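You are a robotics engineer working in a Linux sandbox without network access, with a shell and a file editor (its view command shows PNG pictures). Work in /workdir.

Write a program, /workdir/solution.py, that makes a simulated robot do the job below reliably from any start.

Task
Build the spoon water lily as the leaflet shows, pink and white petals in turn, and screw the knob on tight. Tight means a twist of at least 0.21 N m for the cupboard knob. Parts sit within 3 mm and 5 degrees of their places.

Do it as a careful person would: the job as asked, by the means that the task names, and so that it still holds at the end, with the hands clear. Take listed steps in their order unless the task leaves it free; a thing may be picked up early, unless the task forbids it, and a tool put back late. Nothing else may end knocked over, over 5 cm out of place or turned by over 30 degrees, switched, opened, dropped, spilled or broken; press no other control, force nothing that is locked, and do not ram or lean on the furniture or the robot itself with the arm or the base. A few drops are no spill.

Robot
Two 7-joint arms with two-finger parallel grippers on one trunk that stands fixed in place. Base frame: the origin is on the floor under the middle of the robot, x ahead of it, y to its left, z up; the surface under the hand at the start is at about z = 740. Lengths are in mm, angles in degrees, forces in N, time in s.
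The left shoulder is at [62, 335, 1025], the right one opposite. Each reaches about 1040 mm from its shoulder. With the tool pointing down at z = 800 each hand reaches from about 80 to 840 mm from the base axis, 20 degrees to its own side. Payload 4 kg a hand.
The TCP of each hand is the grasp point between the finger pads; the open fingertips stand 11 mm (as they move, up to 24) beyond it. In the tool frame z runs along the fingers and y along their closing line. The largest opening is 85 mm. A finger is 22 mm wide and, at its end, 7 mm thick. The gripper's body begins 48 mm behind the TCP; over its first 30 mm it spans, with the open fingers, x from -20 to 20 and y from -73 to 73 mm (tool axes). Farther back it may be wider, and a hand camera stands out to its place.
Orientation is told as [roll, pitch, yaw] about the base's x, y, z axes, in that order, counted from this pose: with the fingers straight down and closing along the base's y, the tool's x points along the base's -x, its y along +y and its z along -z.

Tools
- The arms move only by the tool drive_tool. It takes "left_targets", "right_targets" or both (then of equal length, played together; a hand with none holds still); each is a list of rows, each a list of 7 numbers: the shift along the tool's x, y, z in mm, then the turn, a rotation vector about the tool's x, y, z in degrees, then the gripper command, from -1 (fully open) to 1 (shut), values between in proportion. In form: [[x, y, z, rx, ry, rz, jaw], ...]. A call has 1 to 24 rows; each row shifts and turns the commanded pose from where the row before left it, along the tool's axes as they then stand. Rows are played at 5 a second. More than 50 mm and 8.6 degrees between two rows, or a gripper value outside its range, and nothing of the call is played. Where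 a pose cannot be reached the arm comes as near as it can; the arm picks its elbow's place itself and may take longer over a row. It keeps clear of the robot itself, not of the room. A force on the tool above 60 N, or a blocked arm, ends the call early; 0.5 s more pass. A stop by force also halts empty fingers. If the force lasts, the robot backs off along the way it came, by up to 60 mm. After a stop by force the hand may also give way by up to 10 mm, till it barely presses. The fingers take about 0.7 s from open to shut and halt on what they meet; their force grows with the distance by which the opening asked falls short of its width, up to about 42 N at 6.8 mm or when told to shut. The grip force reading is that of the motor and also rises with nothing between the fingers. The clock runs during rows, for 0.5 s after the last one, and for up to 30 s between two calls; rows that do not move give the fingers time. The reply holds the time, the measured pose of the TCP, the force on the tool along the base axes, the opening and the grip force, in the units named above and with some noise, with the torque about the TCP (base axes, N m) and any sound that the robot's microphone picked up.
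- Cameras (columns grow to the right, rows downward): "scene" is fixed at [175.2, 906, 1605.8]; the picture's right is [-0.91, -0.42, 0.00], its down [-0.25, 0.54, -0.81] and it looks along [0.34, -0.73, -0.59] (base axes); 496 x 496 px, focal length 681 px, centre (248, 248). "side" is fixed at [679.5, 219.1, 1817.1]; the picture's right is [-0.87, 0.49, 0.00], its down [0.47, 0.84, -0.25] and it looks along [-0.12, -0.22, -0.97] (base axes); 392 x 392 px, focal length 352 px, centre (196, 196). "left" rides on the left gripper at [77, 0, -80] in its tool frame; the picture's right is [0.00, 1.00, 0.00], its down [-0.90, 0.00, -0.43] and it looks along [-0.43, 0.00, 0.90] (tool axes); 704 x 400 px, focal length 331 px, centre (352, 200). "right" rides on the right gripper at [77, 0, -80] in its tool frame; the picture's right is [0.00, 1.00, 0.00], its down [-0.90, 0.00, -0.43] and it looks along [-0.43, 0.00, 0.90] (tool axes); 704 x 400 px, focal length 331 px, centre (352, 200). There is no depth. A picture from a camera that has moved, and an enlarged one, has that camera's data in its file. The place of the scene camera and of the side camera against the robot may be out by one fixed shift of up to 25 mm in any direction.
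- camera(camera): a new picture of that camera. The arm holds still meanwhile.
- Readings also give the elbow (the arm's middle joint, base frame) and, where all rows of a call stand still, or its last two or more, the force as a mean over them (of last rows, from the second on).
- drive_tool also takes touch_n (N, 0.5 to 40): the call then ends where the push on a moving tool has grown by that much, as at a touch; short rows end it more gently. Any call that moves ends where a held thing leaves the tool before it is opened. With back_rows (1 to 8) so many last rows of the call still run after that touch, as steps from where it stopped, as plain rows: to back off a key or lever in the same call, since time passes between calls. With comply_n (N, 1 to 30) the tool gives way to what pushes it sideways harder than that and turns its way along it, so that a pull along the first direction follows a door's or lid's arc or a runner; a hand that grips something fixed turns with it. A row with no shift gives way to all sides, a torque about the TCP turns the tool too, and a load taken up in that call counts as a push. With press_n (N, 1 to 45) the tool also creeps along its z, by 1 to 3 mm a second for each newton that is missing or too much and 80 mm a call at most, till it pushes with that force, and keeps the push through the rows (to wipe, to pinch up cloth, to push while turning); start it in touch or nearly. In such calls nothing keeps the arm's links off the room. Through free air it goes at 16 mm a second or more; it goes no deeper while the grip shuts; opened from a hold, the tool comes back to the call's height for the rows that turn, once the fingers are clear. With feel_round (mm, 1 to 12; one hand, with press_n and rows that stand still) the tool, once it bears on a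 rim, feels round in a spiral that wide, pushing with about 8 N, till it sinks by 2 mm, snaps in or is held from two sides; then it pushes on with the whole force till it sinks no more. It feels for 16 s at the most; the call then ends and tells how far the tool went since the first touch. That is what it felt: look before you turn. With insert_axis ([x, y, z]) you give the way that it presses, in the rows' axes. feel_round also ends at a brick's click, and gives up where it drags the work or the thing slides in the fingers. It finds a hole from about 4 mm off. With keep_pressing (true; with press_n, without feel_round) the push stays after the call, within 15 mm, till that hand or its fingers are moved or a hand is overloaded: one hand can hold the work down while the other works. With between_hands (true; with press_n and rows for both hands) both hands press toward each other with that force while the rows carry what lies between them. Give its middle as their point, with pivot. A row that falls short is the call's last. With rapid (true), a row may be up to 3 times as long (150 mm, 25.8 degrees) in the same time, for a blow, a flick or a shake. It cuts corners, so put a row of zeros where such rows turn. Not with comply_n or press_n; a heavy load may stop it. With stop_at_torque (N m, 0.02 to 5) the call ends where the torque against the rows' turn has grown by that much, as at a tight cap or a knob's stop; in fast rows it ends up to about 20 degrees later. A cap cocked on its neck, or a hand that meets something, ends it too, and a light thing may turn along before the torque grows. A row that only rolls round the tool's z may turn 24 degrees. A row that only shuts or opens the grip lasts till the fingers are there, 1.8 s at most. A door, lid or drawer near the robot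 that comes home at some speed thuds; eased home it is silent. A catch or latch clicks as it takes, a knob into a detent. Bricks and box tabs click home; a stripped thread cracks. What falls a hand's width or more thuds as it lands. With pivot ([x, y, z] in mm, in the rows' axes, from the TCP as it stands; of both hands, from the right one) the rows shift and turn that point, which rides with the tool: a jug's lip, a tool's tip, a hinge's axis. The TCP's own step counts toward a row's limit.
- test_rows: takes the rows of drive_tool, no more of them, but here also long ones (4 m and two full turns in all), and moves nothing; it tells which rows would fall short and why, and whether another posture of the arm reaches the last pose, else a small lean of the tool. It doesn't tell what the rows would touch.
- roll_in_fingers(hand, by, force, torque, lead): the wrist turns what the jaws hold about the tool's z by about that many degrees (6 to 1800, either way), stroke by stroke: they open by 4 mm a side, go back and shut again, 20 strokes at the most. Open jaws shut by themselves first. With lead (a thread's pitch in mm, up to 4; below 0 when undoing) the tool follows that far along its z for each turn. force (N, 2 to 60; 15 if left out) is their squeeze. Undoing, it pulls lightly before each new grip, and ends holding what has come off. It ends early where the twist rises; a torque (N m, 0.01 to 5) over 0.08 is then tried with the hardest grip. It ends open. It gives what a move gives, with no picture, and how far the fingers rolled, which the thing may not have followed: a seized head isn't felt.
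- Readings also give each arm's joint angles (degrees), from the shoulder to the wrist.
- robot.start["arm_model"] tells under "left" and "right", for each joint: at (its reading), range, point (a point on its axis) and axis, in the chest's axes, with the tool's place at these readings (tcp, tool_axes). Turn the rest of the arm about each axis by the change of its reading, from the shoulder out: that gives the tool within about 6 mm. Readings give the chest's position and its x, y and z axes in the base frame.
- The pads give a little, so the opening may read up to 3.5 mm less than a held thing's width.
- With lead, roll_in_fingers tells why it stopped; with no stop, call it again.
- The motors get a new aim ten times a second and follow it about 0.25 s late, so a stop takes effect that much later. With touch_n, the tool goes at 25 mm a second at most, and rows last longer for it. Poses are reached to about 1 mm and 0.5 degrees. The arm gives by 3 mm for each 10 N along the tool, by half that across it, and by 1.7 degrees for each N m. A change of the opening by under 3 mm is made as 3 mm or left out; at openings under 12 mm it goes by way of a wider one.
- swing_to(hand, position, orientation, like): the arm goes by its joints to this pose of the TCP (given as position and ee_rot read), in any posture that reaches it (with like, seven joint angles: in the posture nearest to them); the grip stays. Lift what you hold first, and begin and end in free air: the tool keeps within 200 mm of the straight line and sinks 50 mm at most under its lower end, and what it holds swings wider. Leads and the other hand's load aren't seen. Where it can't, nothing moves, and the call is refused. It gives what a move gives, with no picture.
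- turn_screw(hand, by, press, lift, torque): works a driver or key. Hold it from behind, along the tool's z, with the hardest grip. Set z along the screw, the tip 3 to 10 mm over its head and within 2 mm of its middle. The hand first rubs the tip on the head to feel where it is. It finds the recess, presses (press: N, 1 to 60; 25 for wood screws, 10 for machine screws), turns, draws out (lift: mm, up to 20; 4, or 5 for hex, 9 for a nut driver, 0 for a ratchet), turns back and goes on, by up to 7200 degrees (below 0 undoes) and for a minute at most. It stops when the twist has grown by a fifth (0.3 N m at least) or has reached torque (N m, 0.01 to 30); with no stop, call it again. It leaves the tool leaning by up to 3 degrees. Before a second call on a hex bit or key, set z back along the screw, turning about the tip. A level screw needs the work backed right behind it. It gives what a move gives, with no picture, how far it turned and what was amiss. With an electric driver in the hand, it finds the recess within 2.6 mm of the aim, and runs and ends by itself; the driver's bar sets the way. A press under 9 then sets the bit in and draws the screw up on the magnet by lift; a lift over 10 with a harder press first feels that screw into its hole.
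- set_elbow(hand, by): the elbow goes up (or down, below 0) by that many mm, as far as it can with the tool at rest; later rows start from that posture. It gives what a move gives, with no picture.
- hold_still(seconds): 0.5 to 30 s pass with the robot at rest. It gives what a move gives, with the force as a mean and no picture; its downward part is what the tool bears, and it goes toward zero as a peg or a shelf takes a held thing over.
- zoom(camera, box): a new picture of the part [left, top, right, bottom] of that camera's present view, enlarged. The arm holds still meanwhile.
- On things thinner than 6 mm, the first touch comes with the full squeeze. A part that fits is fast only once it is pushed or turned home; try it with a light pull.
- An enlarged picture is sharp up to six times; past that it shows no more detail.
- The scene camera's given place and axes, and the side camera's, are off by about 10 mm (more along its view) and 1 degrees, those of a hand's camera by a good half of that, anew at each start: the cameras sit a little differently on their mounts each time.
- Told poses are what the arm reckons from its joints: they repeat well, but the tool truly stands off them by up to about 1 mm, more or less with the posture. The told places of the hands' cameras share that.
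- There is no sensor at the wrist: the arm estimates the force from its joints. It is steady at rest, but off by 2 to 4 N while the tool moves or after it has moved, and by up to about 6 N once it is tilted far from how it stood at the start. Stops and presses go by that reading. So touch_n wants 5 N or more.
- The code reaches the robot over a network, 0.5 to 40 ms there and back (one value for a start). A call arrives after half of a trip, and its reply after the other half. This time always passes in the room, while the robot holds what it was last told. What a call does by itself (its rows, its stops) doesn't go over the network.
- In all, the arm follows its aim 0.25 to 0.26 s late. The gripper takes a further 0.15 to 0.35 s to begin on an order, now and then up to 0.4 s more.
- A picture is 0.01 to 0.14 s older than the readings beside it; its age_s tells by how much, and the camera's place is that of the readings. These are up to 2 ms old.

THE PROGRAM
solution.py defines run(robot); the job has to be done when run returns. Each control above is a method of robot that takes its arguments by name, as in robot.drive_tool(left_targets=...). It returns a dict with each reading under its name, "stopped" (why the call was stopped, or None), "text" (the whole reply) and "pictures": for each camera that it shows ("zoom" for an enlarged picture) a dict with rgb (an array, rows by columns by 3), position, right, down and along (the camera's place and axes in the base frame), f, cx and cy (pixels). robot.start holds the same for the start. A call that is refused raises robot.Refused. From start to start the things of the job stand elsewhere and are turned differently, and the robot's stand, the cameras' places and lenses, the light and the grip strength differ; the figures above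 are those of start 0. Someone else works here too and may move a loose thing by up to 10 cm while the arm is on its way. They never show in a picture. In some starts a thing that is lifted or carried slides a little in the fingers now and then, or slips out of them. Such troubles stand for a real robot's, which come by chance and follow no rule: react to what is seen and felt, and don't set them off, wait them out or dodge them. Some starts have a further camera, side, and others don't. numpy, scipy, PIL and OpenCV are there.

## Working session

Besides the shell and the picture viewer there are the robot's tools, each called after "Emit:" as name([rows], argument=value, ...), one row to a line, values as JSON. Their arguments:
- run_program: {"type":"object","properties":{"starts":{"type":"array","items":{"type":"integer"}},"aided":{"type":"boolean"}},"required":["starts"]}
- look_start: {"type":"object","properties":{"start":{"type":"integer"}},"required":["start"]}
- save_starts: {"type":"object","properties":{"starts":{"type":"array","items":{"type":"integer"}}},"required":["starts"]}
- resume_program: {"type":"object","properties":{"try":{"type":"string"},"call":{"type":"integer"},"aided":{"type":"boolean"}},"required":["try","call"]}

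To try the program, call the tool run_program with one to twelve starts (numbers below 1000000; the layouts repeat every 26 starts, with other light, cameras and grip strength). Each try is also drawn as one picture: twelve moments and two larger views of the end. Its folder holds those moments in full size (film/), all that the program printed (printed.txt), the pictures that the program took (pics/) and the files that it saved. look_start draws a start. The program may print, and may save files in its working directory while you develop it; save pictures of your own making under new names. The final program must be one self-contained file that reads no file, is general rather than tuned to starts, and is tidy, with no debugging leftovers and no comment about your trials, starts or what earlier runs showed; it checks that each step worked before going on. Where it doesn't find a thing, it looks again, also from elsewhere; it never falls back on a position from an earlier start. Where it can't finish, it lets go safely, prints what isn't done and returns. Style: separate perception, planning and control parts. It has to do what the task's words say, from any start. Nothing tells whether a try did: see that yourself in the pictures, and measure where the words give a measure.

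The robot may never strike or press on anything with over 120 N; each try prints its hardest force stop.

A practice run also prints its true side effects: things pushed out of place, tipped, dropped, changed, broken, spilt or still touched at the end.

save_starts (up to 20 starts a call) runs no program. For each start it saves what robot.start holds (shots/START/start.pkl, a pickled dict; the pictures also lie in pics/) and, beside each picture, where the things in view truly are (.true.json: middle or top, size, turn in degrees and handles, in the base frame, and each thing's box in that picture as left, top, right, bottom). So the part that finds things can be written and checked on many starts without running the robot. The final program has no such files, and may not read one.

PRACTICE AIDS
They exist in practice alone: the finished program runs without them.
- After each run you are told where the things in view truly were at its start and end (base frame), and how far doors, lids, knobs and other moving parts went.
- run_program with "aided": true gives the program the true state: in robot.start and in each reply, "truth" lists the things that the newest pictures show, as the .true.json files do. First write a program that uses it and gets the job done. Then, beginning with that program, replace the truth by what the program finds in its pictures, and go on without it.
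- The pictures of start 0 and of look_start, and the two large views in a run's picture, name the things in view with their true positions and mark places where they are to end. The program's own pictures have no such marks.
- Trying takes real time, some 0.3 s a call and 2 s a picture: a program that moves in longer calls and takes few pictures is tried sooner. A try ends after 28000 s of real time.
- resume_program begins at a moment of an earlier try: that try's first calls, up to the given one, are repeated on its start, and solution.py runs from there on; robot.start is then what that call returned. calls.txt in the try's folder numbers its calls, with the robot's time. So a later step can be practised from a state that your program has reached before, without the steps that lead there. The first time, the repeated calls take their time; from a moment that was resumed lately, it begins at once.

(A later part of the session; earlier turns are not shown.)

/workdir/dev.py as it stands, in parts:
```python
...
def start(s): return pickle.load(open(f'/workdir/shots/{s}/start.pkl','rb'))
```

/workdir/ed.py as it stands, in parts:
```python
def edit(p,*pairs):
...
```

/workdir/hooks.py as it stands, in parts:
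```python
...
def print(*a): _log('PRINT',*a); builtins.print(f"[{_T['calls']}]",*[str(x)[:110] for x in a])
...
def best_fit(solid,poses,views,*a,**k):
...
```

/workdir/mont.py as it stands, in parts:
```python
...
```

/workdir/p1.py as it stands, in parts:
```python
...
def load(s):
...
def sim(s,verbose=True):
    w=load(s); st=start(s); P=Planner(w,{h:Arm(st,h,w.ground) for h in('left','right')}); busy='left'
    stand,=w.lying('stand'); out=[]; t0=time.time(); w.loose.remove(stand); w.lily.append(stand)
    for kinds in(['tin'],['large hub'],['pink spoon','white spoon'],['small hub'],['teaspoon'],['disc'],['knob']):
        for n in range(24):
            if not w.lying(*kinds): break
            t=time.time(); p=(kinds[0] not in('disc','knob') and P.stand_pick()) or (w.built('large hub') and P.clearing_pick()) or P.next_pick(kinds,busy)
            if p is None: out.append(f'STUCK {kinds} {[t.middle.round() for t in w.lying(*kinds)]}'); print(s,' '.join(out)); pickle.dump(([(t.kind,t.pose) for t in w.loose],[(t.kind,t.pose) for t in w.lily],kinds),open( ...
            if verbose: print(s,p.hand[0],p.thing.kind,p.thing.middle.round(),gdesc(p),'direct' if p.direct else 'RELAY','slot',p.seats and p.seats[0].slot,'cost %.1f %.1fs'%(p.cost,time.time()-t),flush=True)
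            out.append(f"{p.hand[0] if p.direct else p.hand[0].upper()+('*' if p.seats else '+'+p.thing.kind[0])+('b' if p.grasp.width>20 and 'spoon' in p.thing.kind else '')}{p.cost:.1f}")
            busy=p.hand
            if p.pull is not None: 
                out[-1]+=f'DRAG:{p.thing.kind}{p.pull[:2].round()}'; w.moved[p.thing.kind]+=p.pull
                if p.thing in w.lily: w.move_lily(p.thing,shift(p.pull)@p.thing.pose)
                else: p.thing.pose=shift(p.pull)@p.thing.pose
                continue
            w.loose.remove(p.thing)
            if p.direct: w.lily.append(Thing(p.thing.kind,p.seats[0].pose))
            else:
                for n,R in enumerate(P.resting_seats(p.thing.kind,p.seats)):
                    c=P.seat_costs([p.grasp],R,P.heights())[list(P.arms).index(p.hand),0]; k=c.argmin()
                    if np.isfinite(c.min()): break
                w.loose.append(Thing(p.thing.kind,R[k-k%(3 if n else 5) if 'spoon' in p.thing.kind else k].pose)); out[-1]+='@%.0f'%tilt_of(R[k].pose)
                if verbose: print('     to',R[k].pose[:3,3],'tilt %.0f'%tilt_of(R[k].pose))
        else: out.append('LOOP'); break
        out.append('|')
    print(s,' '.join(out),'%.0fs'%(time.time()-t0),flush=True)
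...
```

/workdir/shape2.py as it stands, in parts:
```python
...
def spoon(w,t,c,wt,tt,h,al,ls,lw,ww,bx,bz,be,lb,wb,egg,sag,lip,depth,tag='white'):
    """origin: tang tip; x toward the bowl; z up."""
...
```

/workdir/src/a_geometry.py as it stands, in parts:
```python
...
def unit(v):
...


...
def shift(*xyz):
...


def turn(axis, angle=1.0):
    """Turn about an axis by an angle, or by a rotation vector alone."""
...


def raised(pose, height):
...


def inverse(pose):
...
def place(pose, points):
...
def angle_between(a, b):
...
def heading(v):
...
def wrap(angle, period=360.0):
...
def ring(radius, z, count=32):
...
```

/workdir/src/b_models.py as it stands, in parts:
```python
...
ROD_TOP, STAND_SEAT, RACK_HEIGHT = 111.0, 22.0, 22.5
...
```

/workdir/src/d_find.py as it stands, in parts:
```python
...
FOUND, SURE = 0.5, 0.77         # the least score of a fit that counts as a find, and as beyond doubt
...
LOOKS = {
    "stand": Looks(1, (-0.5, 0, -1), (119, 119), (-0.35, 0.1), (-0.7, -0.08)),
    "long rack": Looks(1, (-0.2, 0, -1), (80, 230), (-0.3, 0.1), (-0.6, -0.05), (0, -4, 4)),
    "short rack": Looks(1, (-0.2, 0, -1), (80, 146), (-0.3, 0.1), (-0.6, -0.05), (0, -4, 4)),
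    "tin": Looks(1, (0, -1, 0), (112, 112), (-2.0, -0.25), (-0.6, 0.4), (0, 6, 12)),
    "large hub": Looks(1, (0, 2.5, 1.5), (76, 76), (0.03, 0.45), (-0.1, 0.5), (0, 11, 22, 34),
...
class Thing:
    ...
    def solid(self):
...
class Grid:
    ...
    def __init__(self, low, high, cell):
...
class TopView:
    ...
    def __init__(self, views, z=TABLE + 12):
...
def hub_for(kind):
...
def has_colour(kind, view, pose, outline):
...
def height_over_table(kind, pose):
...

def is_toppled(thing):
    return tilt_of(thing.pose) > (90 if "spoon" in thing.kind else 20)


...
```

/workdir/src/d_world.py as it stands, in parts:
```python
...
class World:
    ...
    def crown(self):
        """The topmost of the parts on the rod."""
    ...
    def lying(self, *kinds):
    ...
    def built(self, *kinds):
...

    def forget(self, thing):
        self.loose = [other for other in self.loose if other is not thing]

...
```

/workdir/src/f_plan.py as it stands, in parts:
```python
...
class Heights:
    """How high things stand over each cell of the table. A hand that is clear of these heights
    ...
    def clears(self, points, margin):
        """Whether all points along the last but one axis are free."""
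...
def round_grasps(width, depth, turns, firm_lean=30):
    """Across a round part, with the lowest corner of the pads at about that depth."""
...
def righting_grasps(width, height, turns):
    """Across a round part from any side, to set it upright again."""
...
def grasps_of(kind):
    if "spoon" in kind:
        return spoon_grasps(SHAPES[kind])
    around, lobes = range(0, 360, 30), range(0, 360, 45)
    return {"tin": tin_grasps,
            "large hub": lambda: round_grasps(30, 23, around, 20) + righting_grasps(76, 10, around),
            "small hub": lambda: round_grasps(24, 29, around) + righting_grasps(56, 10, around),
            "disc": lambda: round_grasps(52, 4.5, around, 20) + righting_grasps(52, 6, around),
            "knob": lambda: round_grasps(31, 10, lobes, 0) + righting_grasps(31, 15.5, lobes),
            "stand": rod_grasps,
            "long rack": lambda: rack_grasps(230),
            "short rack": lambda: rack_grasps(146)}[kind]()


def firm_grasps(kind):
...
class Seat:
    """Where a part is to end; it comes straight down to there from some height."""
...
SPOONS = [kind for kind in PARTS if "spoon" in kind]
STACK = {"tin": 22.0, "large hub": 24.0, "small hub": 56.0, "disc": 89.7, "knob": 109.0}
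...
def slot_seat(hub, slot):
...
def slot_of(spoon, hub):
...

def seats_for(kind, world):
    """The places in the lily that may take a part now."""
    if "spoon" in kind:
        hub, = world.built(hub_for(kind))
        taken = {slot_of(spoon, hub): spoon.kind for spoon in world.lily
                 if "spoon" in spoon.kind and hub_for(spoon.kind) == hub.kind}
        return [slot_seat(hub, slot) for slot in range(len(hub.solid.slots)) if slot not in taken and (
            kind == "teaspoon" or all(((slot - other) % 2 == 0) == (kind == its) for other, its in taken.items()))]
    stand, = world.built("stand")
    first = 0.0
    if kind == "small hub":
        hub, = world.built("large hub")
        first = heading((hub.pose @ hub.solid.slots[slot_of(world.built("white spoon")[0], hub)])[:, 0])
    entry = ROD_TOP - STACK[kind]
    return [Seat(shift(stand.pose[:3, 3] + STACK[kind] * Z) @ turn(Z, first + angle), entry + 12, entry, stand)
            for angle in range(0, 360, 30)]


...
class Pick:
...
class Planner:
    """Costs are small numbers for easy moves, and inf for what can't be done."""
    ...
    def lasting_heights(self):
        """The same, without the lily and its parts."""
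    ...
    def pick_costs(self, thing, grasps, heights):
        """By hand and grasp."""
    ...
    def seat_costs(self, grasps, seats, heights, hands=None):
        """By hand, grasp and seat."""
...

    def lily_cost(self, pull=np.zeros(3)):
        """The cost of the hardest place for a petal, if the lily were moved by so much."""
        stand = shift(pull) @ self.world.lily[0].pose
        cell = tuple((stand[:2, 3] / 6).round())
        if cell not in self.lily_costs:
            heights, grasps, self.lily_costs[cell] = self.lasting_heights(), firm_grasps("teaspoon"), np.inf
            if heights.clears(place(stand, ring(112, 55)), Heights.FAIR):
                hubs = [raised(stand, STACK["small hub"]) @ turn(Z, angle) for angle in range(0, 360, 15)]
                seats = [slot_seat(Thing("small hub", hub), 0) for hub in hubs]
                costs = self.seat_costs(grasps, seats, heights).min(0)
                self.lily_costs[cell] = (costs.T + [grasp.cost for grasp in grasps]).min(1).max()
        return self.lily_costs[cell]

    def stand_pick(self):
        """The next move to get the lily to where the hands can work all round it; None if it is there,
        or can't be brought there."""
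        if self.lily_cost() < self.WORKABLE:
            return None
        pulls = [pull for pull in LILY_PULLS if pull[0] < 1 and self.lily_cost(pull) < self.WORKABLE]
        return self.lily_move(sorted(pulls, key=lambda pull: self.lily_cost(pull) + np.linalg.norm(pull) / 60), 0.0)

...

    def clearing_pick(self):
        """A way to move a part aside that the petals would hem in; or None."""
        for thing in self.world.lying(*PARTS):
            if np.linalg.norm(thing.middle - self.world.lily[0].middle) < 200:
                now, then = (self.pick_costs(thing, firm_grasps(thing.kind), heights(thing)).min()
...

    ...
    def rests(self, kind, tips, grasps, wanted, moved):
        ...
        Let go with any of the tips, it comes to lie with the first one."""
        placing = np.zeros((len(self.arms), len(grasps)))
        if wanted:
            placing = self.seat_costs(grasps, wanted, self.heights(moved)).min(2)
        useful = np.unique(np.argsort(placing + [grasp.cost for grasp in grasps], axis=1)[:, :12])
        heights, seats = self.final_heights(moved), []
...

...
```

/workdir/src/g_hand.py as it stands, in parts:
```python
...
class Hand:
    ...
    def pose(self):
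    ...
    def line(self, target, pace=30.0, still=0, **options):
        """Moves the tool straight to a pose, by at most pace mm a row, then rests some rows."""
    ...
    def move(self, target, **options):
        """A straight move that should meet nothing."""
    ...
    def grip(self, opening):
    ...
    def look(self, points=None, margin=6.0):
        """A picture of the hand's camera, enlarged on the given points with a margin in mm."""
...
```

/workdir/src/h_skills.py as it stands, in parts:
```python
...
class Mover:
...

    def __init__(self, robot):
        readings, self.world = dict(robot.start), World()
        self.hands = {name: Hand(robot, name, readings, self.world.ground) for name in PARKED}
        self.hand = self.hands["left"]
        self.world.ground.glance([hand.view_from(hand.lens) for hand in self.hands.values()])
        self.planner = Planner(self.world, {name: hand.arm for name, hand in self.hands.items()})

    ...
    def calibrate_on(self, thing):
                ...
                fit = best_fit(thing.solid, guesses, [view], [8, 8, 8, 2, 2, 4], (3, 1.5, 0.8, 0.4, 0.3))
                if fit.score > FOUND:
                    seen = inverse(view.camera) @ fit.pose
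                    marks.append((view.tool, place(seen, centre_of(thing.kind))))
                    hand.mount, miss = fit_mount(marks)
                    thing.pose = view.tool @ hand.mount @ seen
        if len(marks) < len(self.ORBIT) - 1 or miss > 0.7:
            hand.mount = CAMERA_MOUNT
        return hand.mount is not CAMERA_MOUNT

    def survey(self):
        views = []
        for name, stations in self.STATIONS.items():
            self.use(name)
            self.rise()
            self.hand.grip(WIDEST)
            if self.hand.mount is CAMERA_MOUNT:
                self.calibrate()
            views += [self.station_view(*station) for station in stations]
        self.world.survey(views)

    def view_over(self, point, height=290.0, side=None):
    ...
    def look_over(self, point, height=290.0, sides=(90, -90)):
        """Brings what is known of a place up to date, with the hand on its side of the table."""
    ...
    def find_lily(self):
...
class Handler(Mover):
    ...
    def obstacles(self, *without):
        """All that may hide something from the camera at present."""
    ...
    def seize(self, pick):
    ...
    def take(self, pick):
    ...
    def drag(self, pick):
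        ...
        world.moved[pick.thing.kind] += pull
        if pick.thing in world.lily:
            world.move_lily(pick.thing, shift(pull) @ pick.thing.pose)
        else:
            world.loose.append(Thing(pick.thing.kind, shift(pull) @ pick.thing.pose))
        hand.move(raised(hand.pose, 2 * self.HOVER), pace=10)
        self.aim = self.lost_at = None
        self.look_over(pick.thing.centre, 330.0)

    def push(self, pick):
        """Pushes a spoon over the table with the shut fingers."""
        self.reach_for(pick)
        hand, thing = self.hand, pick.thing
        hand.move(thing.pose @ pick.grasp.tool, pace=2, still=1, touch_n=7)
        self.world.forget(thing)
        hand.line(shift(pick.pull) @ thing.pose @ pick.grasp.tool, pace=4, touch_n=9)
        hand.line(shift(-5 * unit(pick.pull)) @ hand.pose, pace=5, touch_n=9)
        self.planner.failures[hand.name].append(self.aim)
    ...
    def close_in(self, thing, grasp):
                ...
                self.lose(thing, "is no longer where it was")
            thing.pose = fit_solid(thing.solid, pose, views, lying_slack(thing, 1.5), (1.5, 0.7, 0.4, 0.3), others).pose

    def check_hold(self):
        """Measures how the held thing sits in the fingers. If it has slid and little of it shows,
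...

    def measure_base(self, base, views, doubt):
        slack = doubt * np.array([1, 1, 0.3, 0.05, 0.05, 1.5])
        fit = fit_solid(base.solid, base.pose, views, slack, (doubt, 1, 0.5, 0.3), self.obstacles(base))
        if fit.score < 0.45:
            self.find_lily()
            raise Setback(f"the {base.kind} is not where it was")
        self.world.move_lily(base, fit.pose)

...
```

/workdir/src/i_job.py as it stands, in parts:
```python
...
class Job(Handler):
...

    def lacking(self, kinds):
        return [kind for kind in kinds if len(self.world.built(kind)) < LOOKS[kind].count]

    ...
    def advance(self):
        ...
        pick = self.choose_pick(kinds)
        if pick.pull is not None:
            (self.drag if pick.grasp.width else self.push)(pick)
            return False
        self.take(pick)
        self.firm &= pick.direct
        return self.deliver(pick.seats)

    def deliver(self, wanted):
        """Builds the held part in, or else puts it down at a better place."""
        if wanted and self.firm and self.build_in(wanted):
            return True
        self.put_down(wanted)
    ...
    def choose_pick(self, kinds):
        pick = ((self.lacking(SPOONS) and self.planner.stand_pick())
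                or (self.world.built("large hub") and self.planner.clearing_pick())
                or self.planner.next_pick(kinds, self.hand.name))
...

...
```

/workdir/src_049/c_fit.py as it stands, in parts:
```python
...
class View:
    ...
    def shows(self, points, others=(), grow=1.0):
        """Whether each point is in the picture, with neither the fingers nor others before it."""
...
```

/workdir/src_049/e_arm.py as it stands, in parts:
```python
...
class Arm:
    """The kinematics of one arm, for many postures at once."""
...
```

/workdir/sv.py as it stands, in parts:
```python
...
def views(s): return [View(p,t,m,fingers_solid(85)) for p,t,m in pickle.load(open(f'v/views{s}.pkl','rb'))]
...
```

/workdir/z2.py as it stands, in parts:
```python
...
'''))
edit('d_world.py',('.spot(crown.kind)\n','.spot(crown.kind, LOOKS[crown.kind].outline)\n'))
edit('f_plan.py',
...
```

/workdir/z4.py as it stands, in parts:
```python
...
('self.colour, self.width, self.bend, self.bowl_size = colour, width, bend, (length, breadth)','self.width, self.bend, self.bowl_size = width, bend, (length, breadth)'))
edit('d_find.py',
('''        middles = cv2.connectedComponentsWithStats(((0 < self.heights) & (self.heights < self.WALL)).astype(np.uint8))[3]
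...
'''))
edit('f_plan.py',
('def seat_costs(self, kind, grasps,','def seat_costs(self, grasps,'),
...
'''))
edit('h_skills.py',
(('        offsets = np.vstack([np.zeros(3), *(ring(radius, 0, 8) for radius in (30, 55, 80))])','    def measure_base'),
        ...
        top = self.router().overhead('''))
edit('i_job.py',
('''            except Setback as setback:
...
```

```bash
cd /workdir; for s in 142 145 151; do grep -A11 "TAKE.*small hub" runs/051_start$s/log.txt | grep -v "take\|review\|call" | cut -c1-130; done; F=""; for s in 142 145; do n=$(grep -A11 "TAKE.*small hub" runs/051_start$s/log.txt | grep "close_in\|check_hold\|confirm" | sed 's/^\[\([0-9]*\).*/\1/' | sed -n '1p;2p;5p'); for k in $n; do F="$F $(ls runs/051_start$s/fit_$(printf %04d $k)*)"; done; done; python mont.py v/m.png 3 0.65 $F
```

```text
[703 990s] TAKE right small hub [ 615.7 -537.8  740.2] yaw28.0 tilt0.0 pitch-0 roll-0 w24 lean0 direct slot None cost 0.0
[714 1010s]    close_in d=[-0.13 -0.71 -0.31] r=[ 0. -0. -0.] score 0.84 n619 
[724 1020s]    check_hold d=[-0.21 -0.18  0.03] r=[-0.1  0.3  0.2] score 0.84 n187 
[728 1030s]    measure_base d=[ 0.22  1.58 -0.66] r=[0.2 0.  0.5] score 0.79 n125 
[730 1031s]    check_hold d=[ 0.12 -0.07 -0.09] r=[-0.1 -0.3  0.1] score 0.83 n187 
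[734 1034s]    check_hold d=[0.03 0.03 0.14] r=[ 0.1  0.1 -0.1] score 0.82 n187 
[741 1046s]    insert slot None lean 0 d=[-0.62  0.2  -0.31] r=[ 0.2  0.2 -0.3] F=[-0.4, -1.2, 2.2]  
[744 1049s]    let_go [ 600.5 -192.8  796.7] yaw-51.6 tilt0.3  
[746 1050s]    confirm d=[-0.56 -0.06 -0.16] r=[0.1 0.  6.9] score 0.84 n303 
[746 1050s] TAKE right teaspoon [ 523.1 -434.2  740.3] yaw-92.9 tilt26.7 pitch5 roll-0 w8 lean32 direct slot 4 cost 0.4
[690 970s] TAKE right small hub [ 533.5 -378.3  740. ] yaw18.6 tilt0.0 pitch-0 roll-0 w24 lean0 direct slot None cost 0.3
[703 1001s]    close_in d=[ 0.68 -1.7  -0.07] r=[ 0.1 -0.1  0. ] score 0.83 n658 
[711 1009s]    check_hold d=[-0.24  0.22  0.26] r=[0.1 0.2 0.4] score 0.84 n208 
[716 1024s]    measure_base d=[-0.51  0.54 -0.24] r=[ 0.1 -0.  -0.3] score 0.74 n130 
[718 1025s]    check_hold d=[-0.04  0.04 -0.  ] r=[-0.  -0.   0.3] score 0.84 n207 
[722 1028s]    check_hold d=[-0.07 -0.07 -0.01] r=[-0.1  0.1  0.1] score 0.84 n207 
[728 1038s]    insert slot None lean 0 d=[ 0.01 -0.45 -0.61] r=[-0.   0.3 -0.3] F=[-0.7, -2.6, 5.0]  
[731 1042s]    let_go [389.6 117.3 796.6] yaw-67.4 tilt0.3  
[733 1043s]    confirm d=[-0.03 -0.27 -0.11] r=[0.2 0.4 6.4] score 0.83 n304 
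[733 1043s] TAKE right teaspoon [619.6  23.4 740.5] yaw160.2 tilt27.1 pitch5 roll-0 w8 lean32 direct slot 1 cost 0.4
[748 1069s]    close_in d=[-0.75 -0.53  1.62] r=[-0.3  0.6 -0.6] score 0.80 n223 
[838 1146s] TAKE right small hub [ 626.5 -485.4  740. ] yaw34.0 tilt0.0 pitch-0 roll-0 w24 lean0 direct slot None cost 0.3
[852 1175s]    close_in d=[ 1.27 -0.08 -0.45] r=[-0.1  0.3 -0. ] score 0.83 n622 
[859 1182s]    check_hold d=[0.22 0.02 0.11] r=[ 0.1  0.2 -0. ] score 0.83 n197 
[864 1195s]    measure_base d=[ 0.97 -0.13  0.05] r=[-0.1 -0.  -0.4] score 0.78 n134 
[866 1196s]    check_hold d=[ 0.04 -0.08 -0.22] r=[-0.2  0.2 -0.3] score 0.83 n197 
[870 1199s]    check_hold d=[-0.16 -0.06 -0.04] r=[-0.1  0.3  0. ] score 0.82 n198 
[877 1210s]    insert slot None lean 1 d=[ 0.83  0.53 -1.85] r=[-0.1 -0.2 -0.2] F=[2.1, 0.9, 2.0]  
[880 1213s]    let_go [624.8 -51.  796.1] yaw-106.7 tilt0.3  
[882 1214s]    confirm d=[ 0.93  0.7  -1.68] r=[-0.3  0.4 -7.1] score 0.85 n297 
[882 1214s] TAKE right teaspoon [451.3 -62.6 740.3] yaw90.1 tilt26.9 pitch5 roll-0 w8 lean32 direct slot 5 cost 0.4
[897 1241s]    close_in d=[-0.56 -0.85  1.14] r=[-0.7  1.1 -0.5] score 0.79 n244 
```

View /workdir/v/m.png

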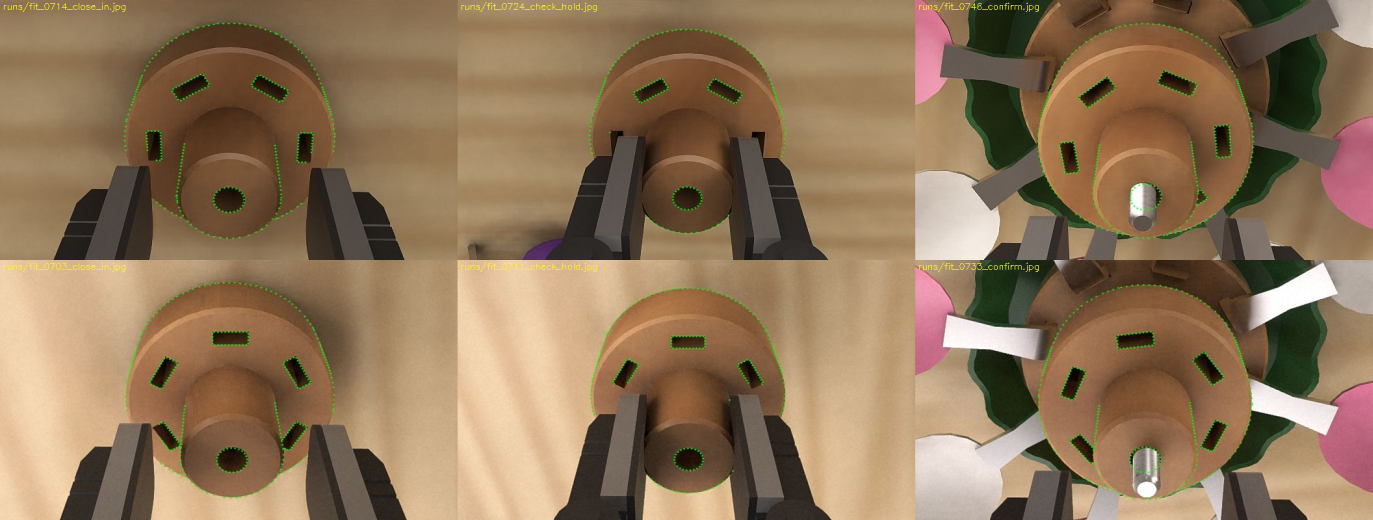

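```bash
cd /workdir; cat > z8.py <<'E'
from ed import edit
edit('d_find.py',
('''def is_toppled(thing):''','''def grounded(thing, view):
    """A view tells depth worst: a thing that seems to hover just over the table lies farther down."""
    height, way = height_over_table(thing.kind, thing.pose), unit(thing.centre - view.eye) - Z
    return shift(way * (1 - height) / way[2]) @ thing.pose if 1 < height < 7 else thing.pose


def is_toppled(thing):'''))
edit('d_world.py',
('''    def forget(self, thing):''','''    def petals_of(self, part):
        return [thing for thing in self.lily if "spoon" in thing.kind and hub_for(thing.kind) == part.kind]

    def forget(self, thing):'''),
(('        if fit.score > FOUND:\n            self.move_lily',None),
'''        if fit.score > FOUND:
            alike = len(crown.solid.slots) if self.petals_of(crown) else 1
            motions = [fit.pose @ turn(Z, 360 / alike * k) @ inverse(crown.pose) for k in range(alike)]
            motion = max(motions, key=lambda motion: self.petals_seen(motion, views))
            for thing in self.lily:
                thing.pose = motion @ thing.pose
        return fit.score > FOUND

    def petals_seen(self, motion, views):
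        """How often a petal shows its colour at the place where this motion of the lily takes it."""
        return sum(has_colour(petal.kind, view, motion @ petal.pose, LOOKS[petal.kind].outline)
                   for petal in self.petals_of(self.crown) for view in views)

    def move_lily(self, part, pose):
        """The lily follows one of its parts to a new place; a hub's petals also turn with it."""
        riders = [part, *self.petals_of(part)]
        turned, moved = pose @ inverse(part.pose), shift((pose - part.pose)[:3, 3])
        for thing in self.lily:
            thing.pose = (turned if thing in riders else moved) @ thing.pose
'''))
edit('f_plan.py',
('''    around, lobes = range(0, 360, 30), range(0, 360, 45)
''','''    around, lobes = range(0, 360, 30), range(0, 360, 45)
    flats = np.add(around, 7.5)     # a boss that is gripped between its flats turns in the fingers
'''),
('round_grasps(30, 23, around, 20)','round_grasps(30, 23, flats, 20)'),
('round_grasps(24, 29, around) + righting_grasps(56, 10, around),','round_grasps(24, 29, flats) + round_grasps(24, 35, flats, -1)\n            + righting_grasps(56, 10, around),'),
('''def seats_for(kind, world):''','''def white_heading(world):
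    """The way in which a white petal points; a slot of the small hub is to stand in line with one."""
    hub, = world.built("large hub")
    return heading((hub.pose @ hub.solid.slots[slot_of(world.built("white spoon")[0], hub)])[:, 0])


def misalignment(world):
    """By how much the small hub has to be turned."""
    hub, = world.built("small hub")
    return wrap(white_heading(world) - heading(hub.pose[:, 0]), 30)


def seats_for(kind, world):'''),
('''        taken = {slot_of(spoon, hub): spoon.kind for spoon in world.lily
                 if "spoon" in spoon.kind and hub_for(spoon.kind) == hub.kind}
''','''        taken = {slot_of(spoon, hub): spoon.kind for spoon in world.petals_of(hub)}
'''),
(('    first = 0.0\n','    return [Seat(shift(stand'),
'''    first = white_heading(world) if kind == "small hub" else 0.0
    entry = ROD_TOP - STACK[kind]
'''),
(('    def lily_cost(','    def stand_pick'),
'''    def lily_cost(self, pull=np.zeros(3)):
        """The cost of the hardest seat that is still to be filled, if the lily were moved by so much."""
        stand, petals_lack = shift(pull) @ self.world.lily[0].pose, len(self.world.built("teaspoon")) < 6
        case = (*(stand[:2, 3] / 6).round(), petals_lack)
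        if case not in self.lily_costs:
            heights = self.lasting_heights()
            costs = [0.0 if heights.clears(place(stand, ring(112, 55)), Heights.FAIR) else np.inf]
            tops = [Seat(raised(stand, STACK["knob"]) @ turn(Z, angle), 35.0) for angle in (0, 20)]
            costs.append(self.seat_costs(firm_grasps("knob"), tops, heights).min())
            if petals_lack and np.isfinite(costs).all():
                hubs = [raised(stand, STACK["small hub"]) @ turn(Z, angle) for angle in range(0, 360, 15)]
                grasps, slots = firm_grasps("teaspoon"), [slot_seat(Thing("small hub", hub), 0) for hub in hubs]
                placing = self.seat_costs(grasps, slots, heights).min(0)
                costs += list((placing.T + [grasp.cost for grasp in grasps]).min(1))
            self.lily_costs[case] = max(costs)
        return self.lily_costs[case]

'''),
('''    def clearing_pick(self):''','''    def lining_pick(self):
        """A way to grip the small hub on the rod if it has to be turned; or None."""
        hub = self.world.crown
        if hub.kind != "small hub" or abs(misalignment(self.world)) < 3:
            return None
        grasps = grasps_of(hub.kind)
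        costs = self.pick_costs(hub, grasps, self.heights(hub))
        hand, grasp = np.unravel_index(costs.argmin(), costs.shape)
        return Pick(list(self.arms)[hand], hub, grasps[grasp], [], False, costs.min()) if costs.min() < 4 else None

    def clearing_pick(self):'''),
('''        placing = np.zeros((len(self.arms), len(grasps)))
        if wanted:
            placing = self.seat_costs(grasps, wanted, self.heights(moved)).min(2)
''','''        placing = self.seat_costs(grasps, wanted, self.heights(moved)).min(2) if wanted else np.inf
        if np.isinf(placing).all():
            placing = np.zeros((len(self.arms), len(grasps)))
'''))
edit('h_skills.py',
('''        self.look_over(pick.thing.centre, 330.0)
''','''        if pick.thing in world.lily:
            self.find_lily()
        self.look_over(pick.thing.centre, 330.0)

    def line_up(self, pick):
        """Turns the small hub on the rod, so that its slots stand over the petals as the leaflet shows."""
        self.seize(pick)
        hand, hub = self.hand, pick.thing
        turned = hub.pose @ turn(Z, misalignment(self.world))
        hand.line(turned @ inverse(hub.pose) @ hand.pose, still=2)
        self.world.move_lily(hub, turned)
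        hand.grip(pick.grasp.opening)
        hand.move(raised(hand.pose, self.HOVER), pace=10)
        self.aim = self.lost_at = None
        self.measure_base(hub, [hand.look(hub.points, 10)], 3.0)
'''),
('''(1.5, 0.7, 0.4, 0.3), others).pose
''','''(1.5, 0.7, 0.4, 0.3), others).pose
            thing.pose = grounded(thing, views[-1])
'''),
(('    def measure_base(','        if fit.score < 0.45:\n            self.find_lily'),
'''    def measure_base(self, base, views, doubt):
        """Measures the lily by one of its parts, which may be off by some mm and, if a hub, turned."""
        slack = doubt * np.array([1, 1, 0.3, 0.05, 0.05, 1.5])
        turns = doubt * np.array([0, -3, 3, -6, 6] if "hub" in base.kind and doubt > 1 else [0])
        fit = best_fit(base.solid, [base.pose @ turn(Z, angle) for angle in turns], views, slack, (doubt, 1, 0.5, 0.3),
                       self.obstacles(base), doubt=lambda pose: angle_between(pose[:3, 0], base.pose[:3, 0]) / 400)
'''))
edit('i_job.py',
('''    def lacking(self, kinds):''','''    def __init__(self, robot):
        super().__init__(robot)
        self.linings_left = 3

    def lacking(self, kinds):'''),
('''        if pick.pull is not None:
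            (self.drag if pick.grasp.width else self.push)(pick)
            return False
        self.take(pick)
        self.firm &= pick.direct
        return self.deliver(pick.seats)
''','''        if pick.pull is not None:
            (self.drag if pick.grasp.width else self.push)(pick)
        elif pick.thing in world.lily:
            self.linings_left -= 1
            self.line_up(pick)
        else:
            self.take(pick)
            self.firm &= pick.direct
            return self.deliver(pick.seats)
        return False
'''),
('''        pick = ((self.lacking(SPOONS) and self.planner.stand_pick())
''','''        pick = (self.planner.stand_pick()
                or (self.linings_left and self.planner.lining_pick())
'''))
E
PYTHONPATH=/workdir python z8.py; awk 'length>120{print FILENAME":"FNR": "length}' src/*.py; sed -i "s/(kinds\[0\] not in('disc','knob') and P.stand_pick())/P.stand_pick()/" p1.py
cat > z9.py <<'E'
from p1 import *
for s in range(26):
    w=load(s); st=start(s); P=Planner(w,{h:Arm(st,h,w.ground) for h in('left','right')})
    stand,=w.lying('stand'); w.loose.remove(stand); w.lily.append(stand)
    tops=[Seat(raised(stand.pose,109)@turn(Z,a),35.0) for a in (0,20)]
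    p=P.stand_pick()
    print(s,stand.pose[:2,3].round(),'%.1f knob %.1f'%(P.lily_cost(),P.seat_costs(firm_grasps('knob'),tops,P.lasting_heights()).min()),p and (p.thing.kind,p.pull),end=' | ' if s%3!=2 else '\n',flush=True)
E
python z9.py
```

```text
0 [ 654. -132.] 0.0 knob 0.0 None | 1 [668. -66.] 0.2 knob 0.0 None | 2 [658. -71.] 0.1 knob 0.0 None
3 [387.  90.] 0.0 knob 0.0 None | 4 [579.  -6.] 0.0 knob 0.0 None | 5 [676.  -1.] inf knob inf ('stand', array([-21.65, -12.5 ,   0.  ]))
6 [622.  78.] 0.0 knob 0.0 None | 7 [638.  61.] 0.1 knob 0.0 None | 8 [612.  19.] 0.0 knob 0.0 None
9 [490. -51.] 0.0 knob 0.0 None | 10 [443.  15.] 0.0 knob 0.0 None | 11 [746. 124.] inf knob inf ('pink spoon', None)
12 [ 602. -195.] 0.0 knob 0.0 None | 13 [641.  15.] 0.2 knob 0.0 None | 14 [ 612. -191.] 0.0 knob 0.0 None
15 [390. 117.] 0.0 knob 0.0 None | 16 [ 654. -152.] 0.0 knob 0.0 None | 17 [696.  75.] 0.3 knob 0.3 None
18 [552.  46.] 0.0 knob 0.0 None | 19 [623.  50.] 0.0 knob 0.0 None | 20 [673. -34.] 0.2 knob 0.1 None
21 [625. -50.] 0.0 knob 0.0 None | 22 [620.   2.] 0.1 knob 0.0 None | 23 [389.  66.] 0.0 knob 0.0 None
24 [651.  17.] 0.2 knob 0.0 None | 25 [592.  -9.] 0.0 knob 0.0 None | 
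```

```bash
cd /workdir; ls; wc -l src/*
```

```text
build.py
c4.py
c5.py
c6.py
c7.py
c8.py
c9.py
cal1.py
cal2.py
cal3.py
col1.py
dev.py
e1.py
e2.py
e3.py
e4.py
e5.py
e6.py
e7.py
e8.py
ed.py
ex1.py
ex10.py
ex11.py
ex12.py
ex13.py
ex14.py
ex15.py
ex16.py
ex17.py
ex18.py
ex19.py
ex2.py
ex20.py
ex3.py
ex4.py
ex5.py
ex5lib.py
ex6.py
ex7.py
ex8.py
ex9.py
exb.py
exlib.py
grip1.py
hm.py
hooks.py
lg.py
log.txt
m1.py
m2.py
m3.py
m4.py
m5.py
m6.py
mont.py
p0.py
p1.py
p2.py
p3.py
pics
q1.py
q2.py
q3.py
q4.py
runs
s1.py
s2.py
s3.py
s4.py
s5.py
s6.py
s7.py
s8.py
s9.py
shape1.py
shape2.py
shape3.py
shape4.py
shots
showlog.py
sk.py
solution.py
src
src_043
src_049
st.py
start0
sv.py
t1.py
t2.py
tb.py
truth.py
u1.py
u10.py
u11.py
u2.py
u3.py
u4.py
u5.py
u6.py
u7.py
u8.py
u9.py
v
w1.py
w2.py
w3.py
w4.py
w5.py
w6.py
w7.py
wm.py
x1.py
y1.py
y2.py
y3.py
y4.py
y5.py
z1.py
z2.py
z3.py
z4.py
z5.py
z6.py
z7.py
z8.py
z9.py
   198 src/a_geometry.py
   148 src/b_models.py
   233 src/c_fit.py
   367 src/d_find.py
   110 src/d_world.py
    92 src/e_arm.py
   622 src/f_plan.py
    80 src/f_route.py
   159 src/g_hand.py
   485 src/h_skills.py
   134 src/i_job.py
  2628 total
```

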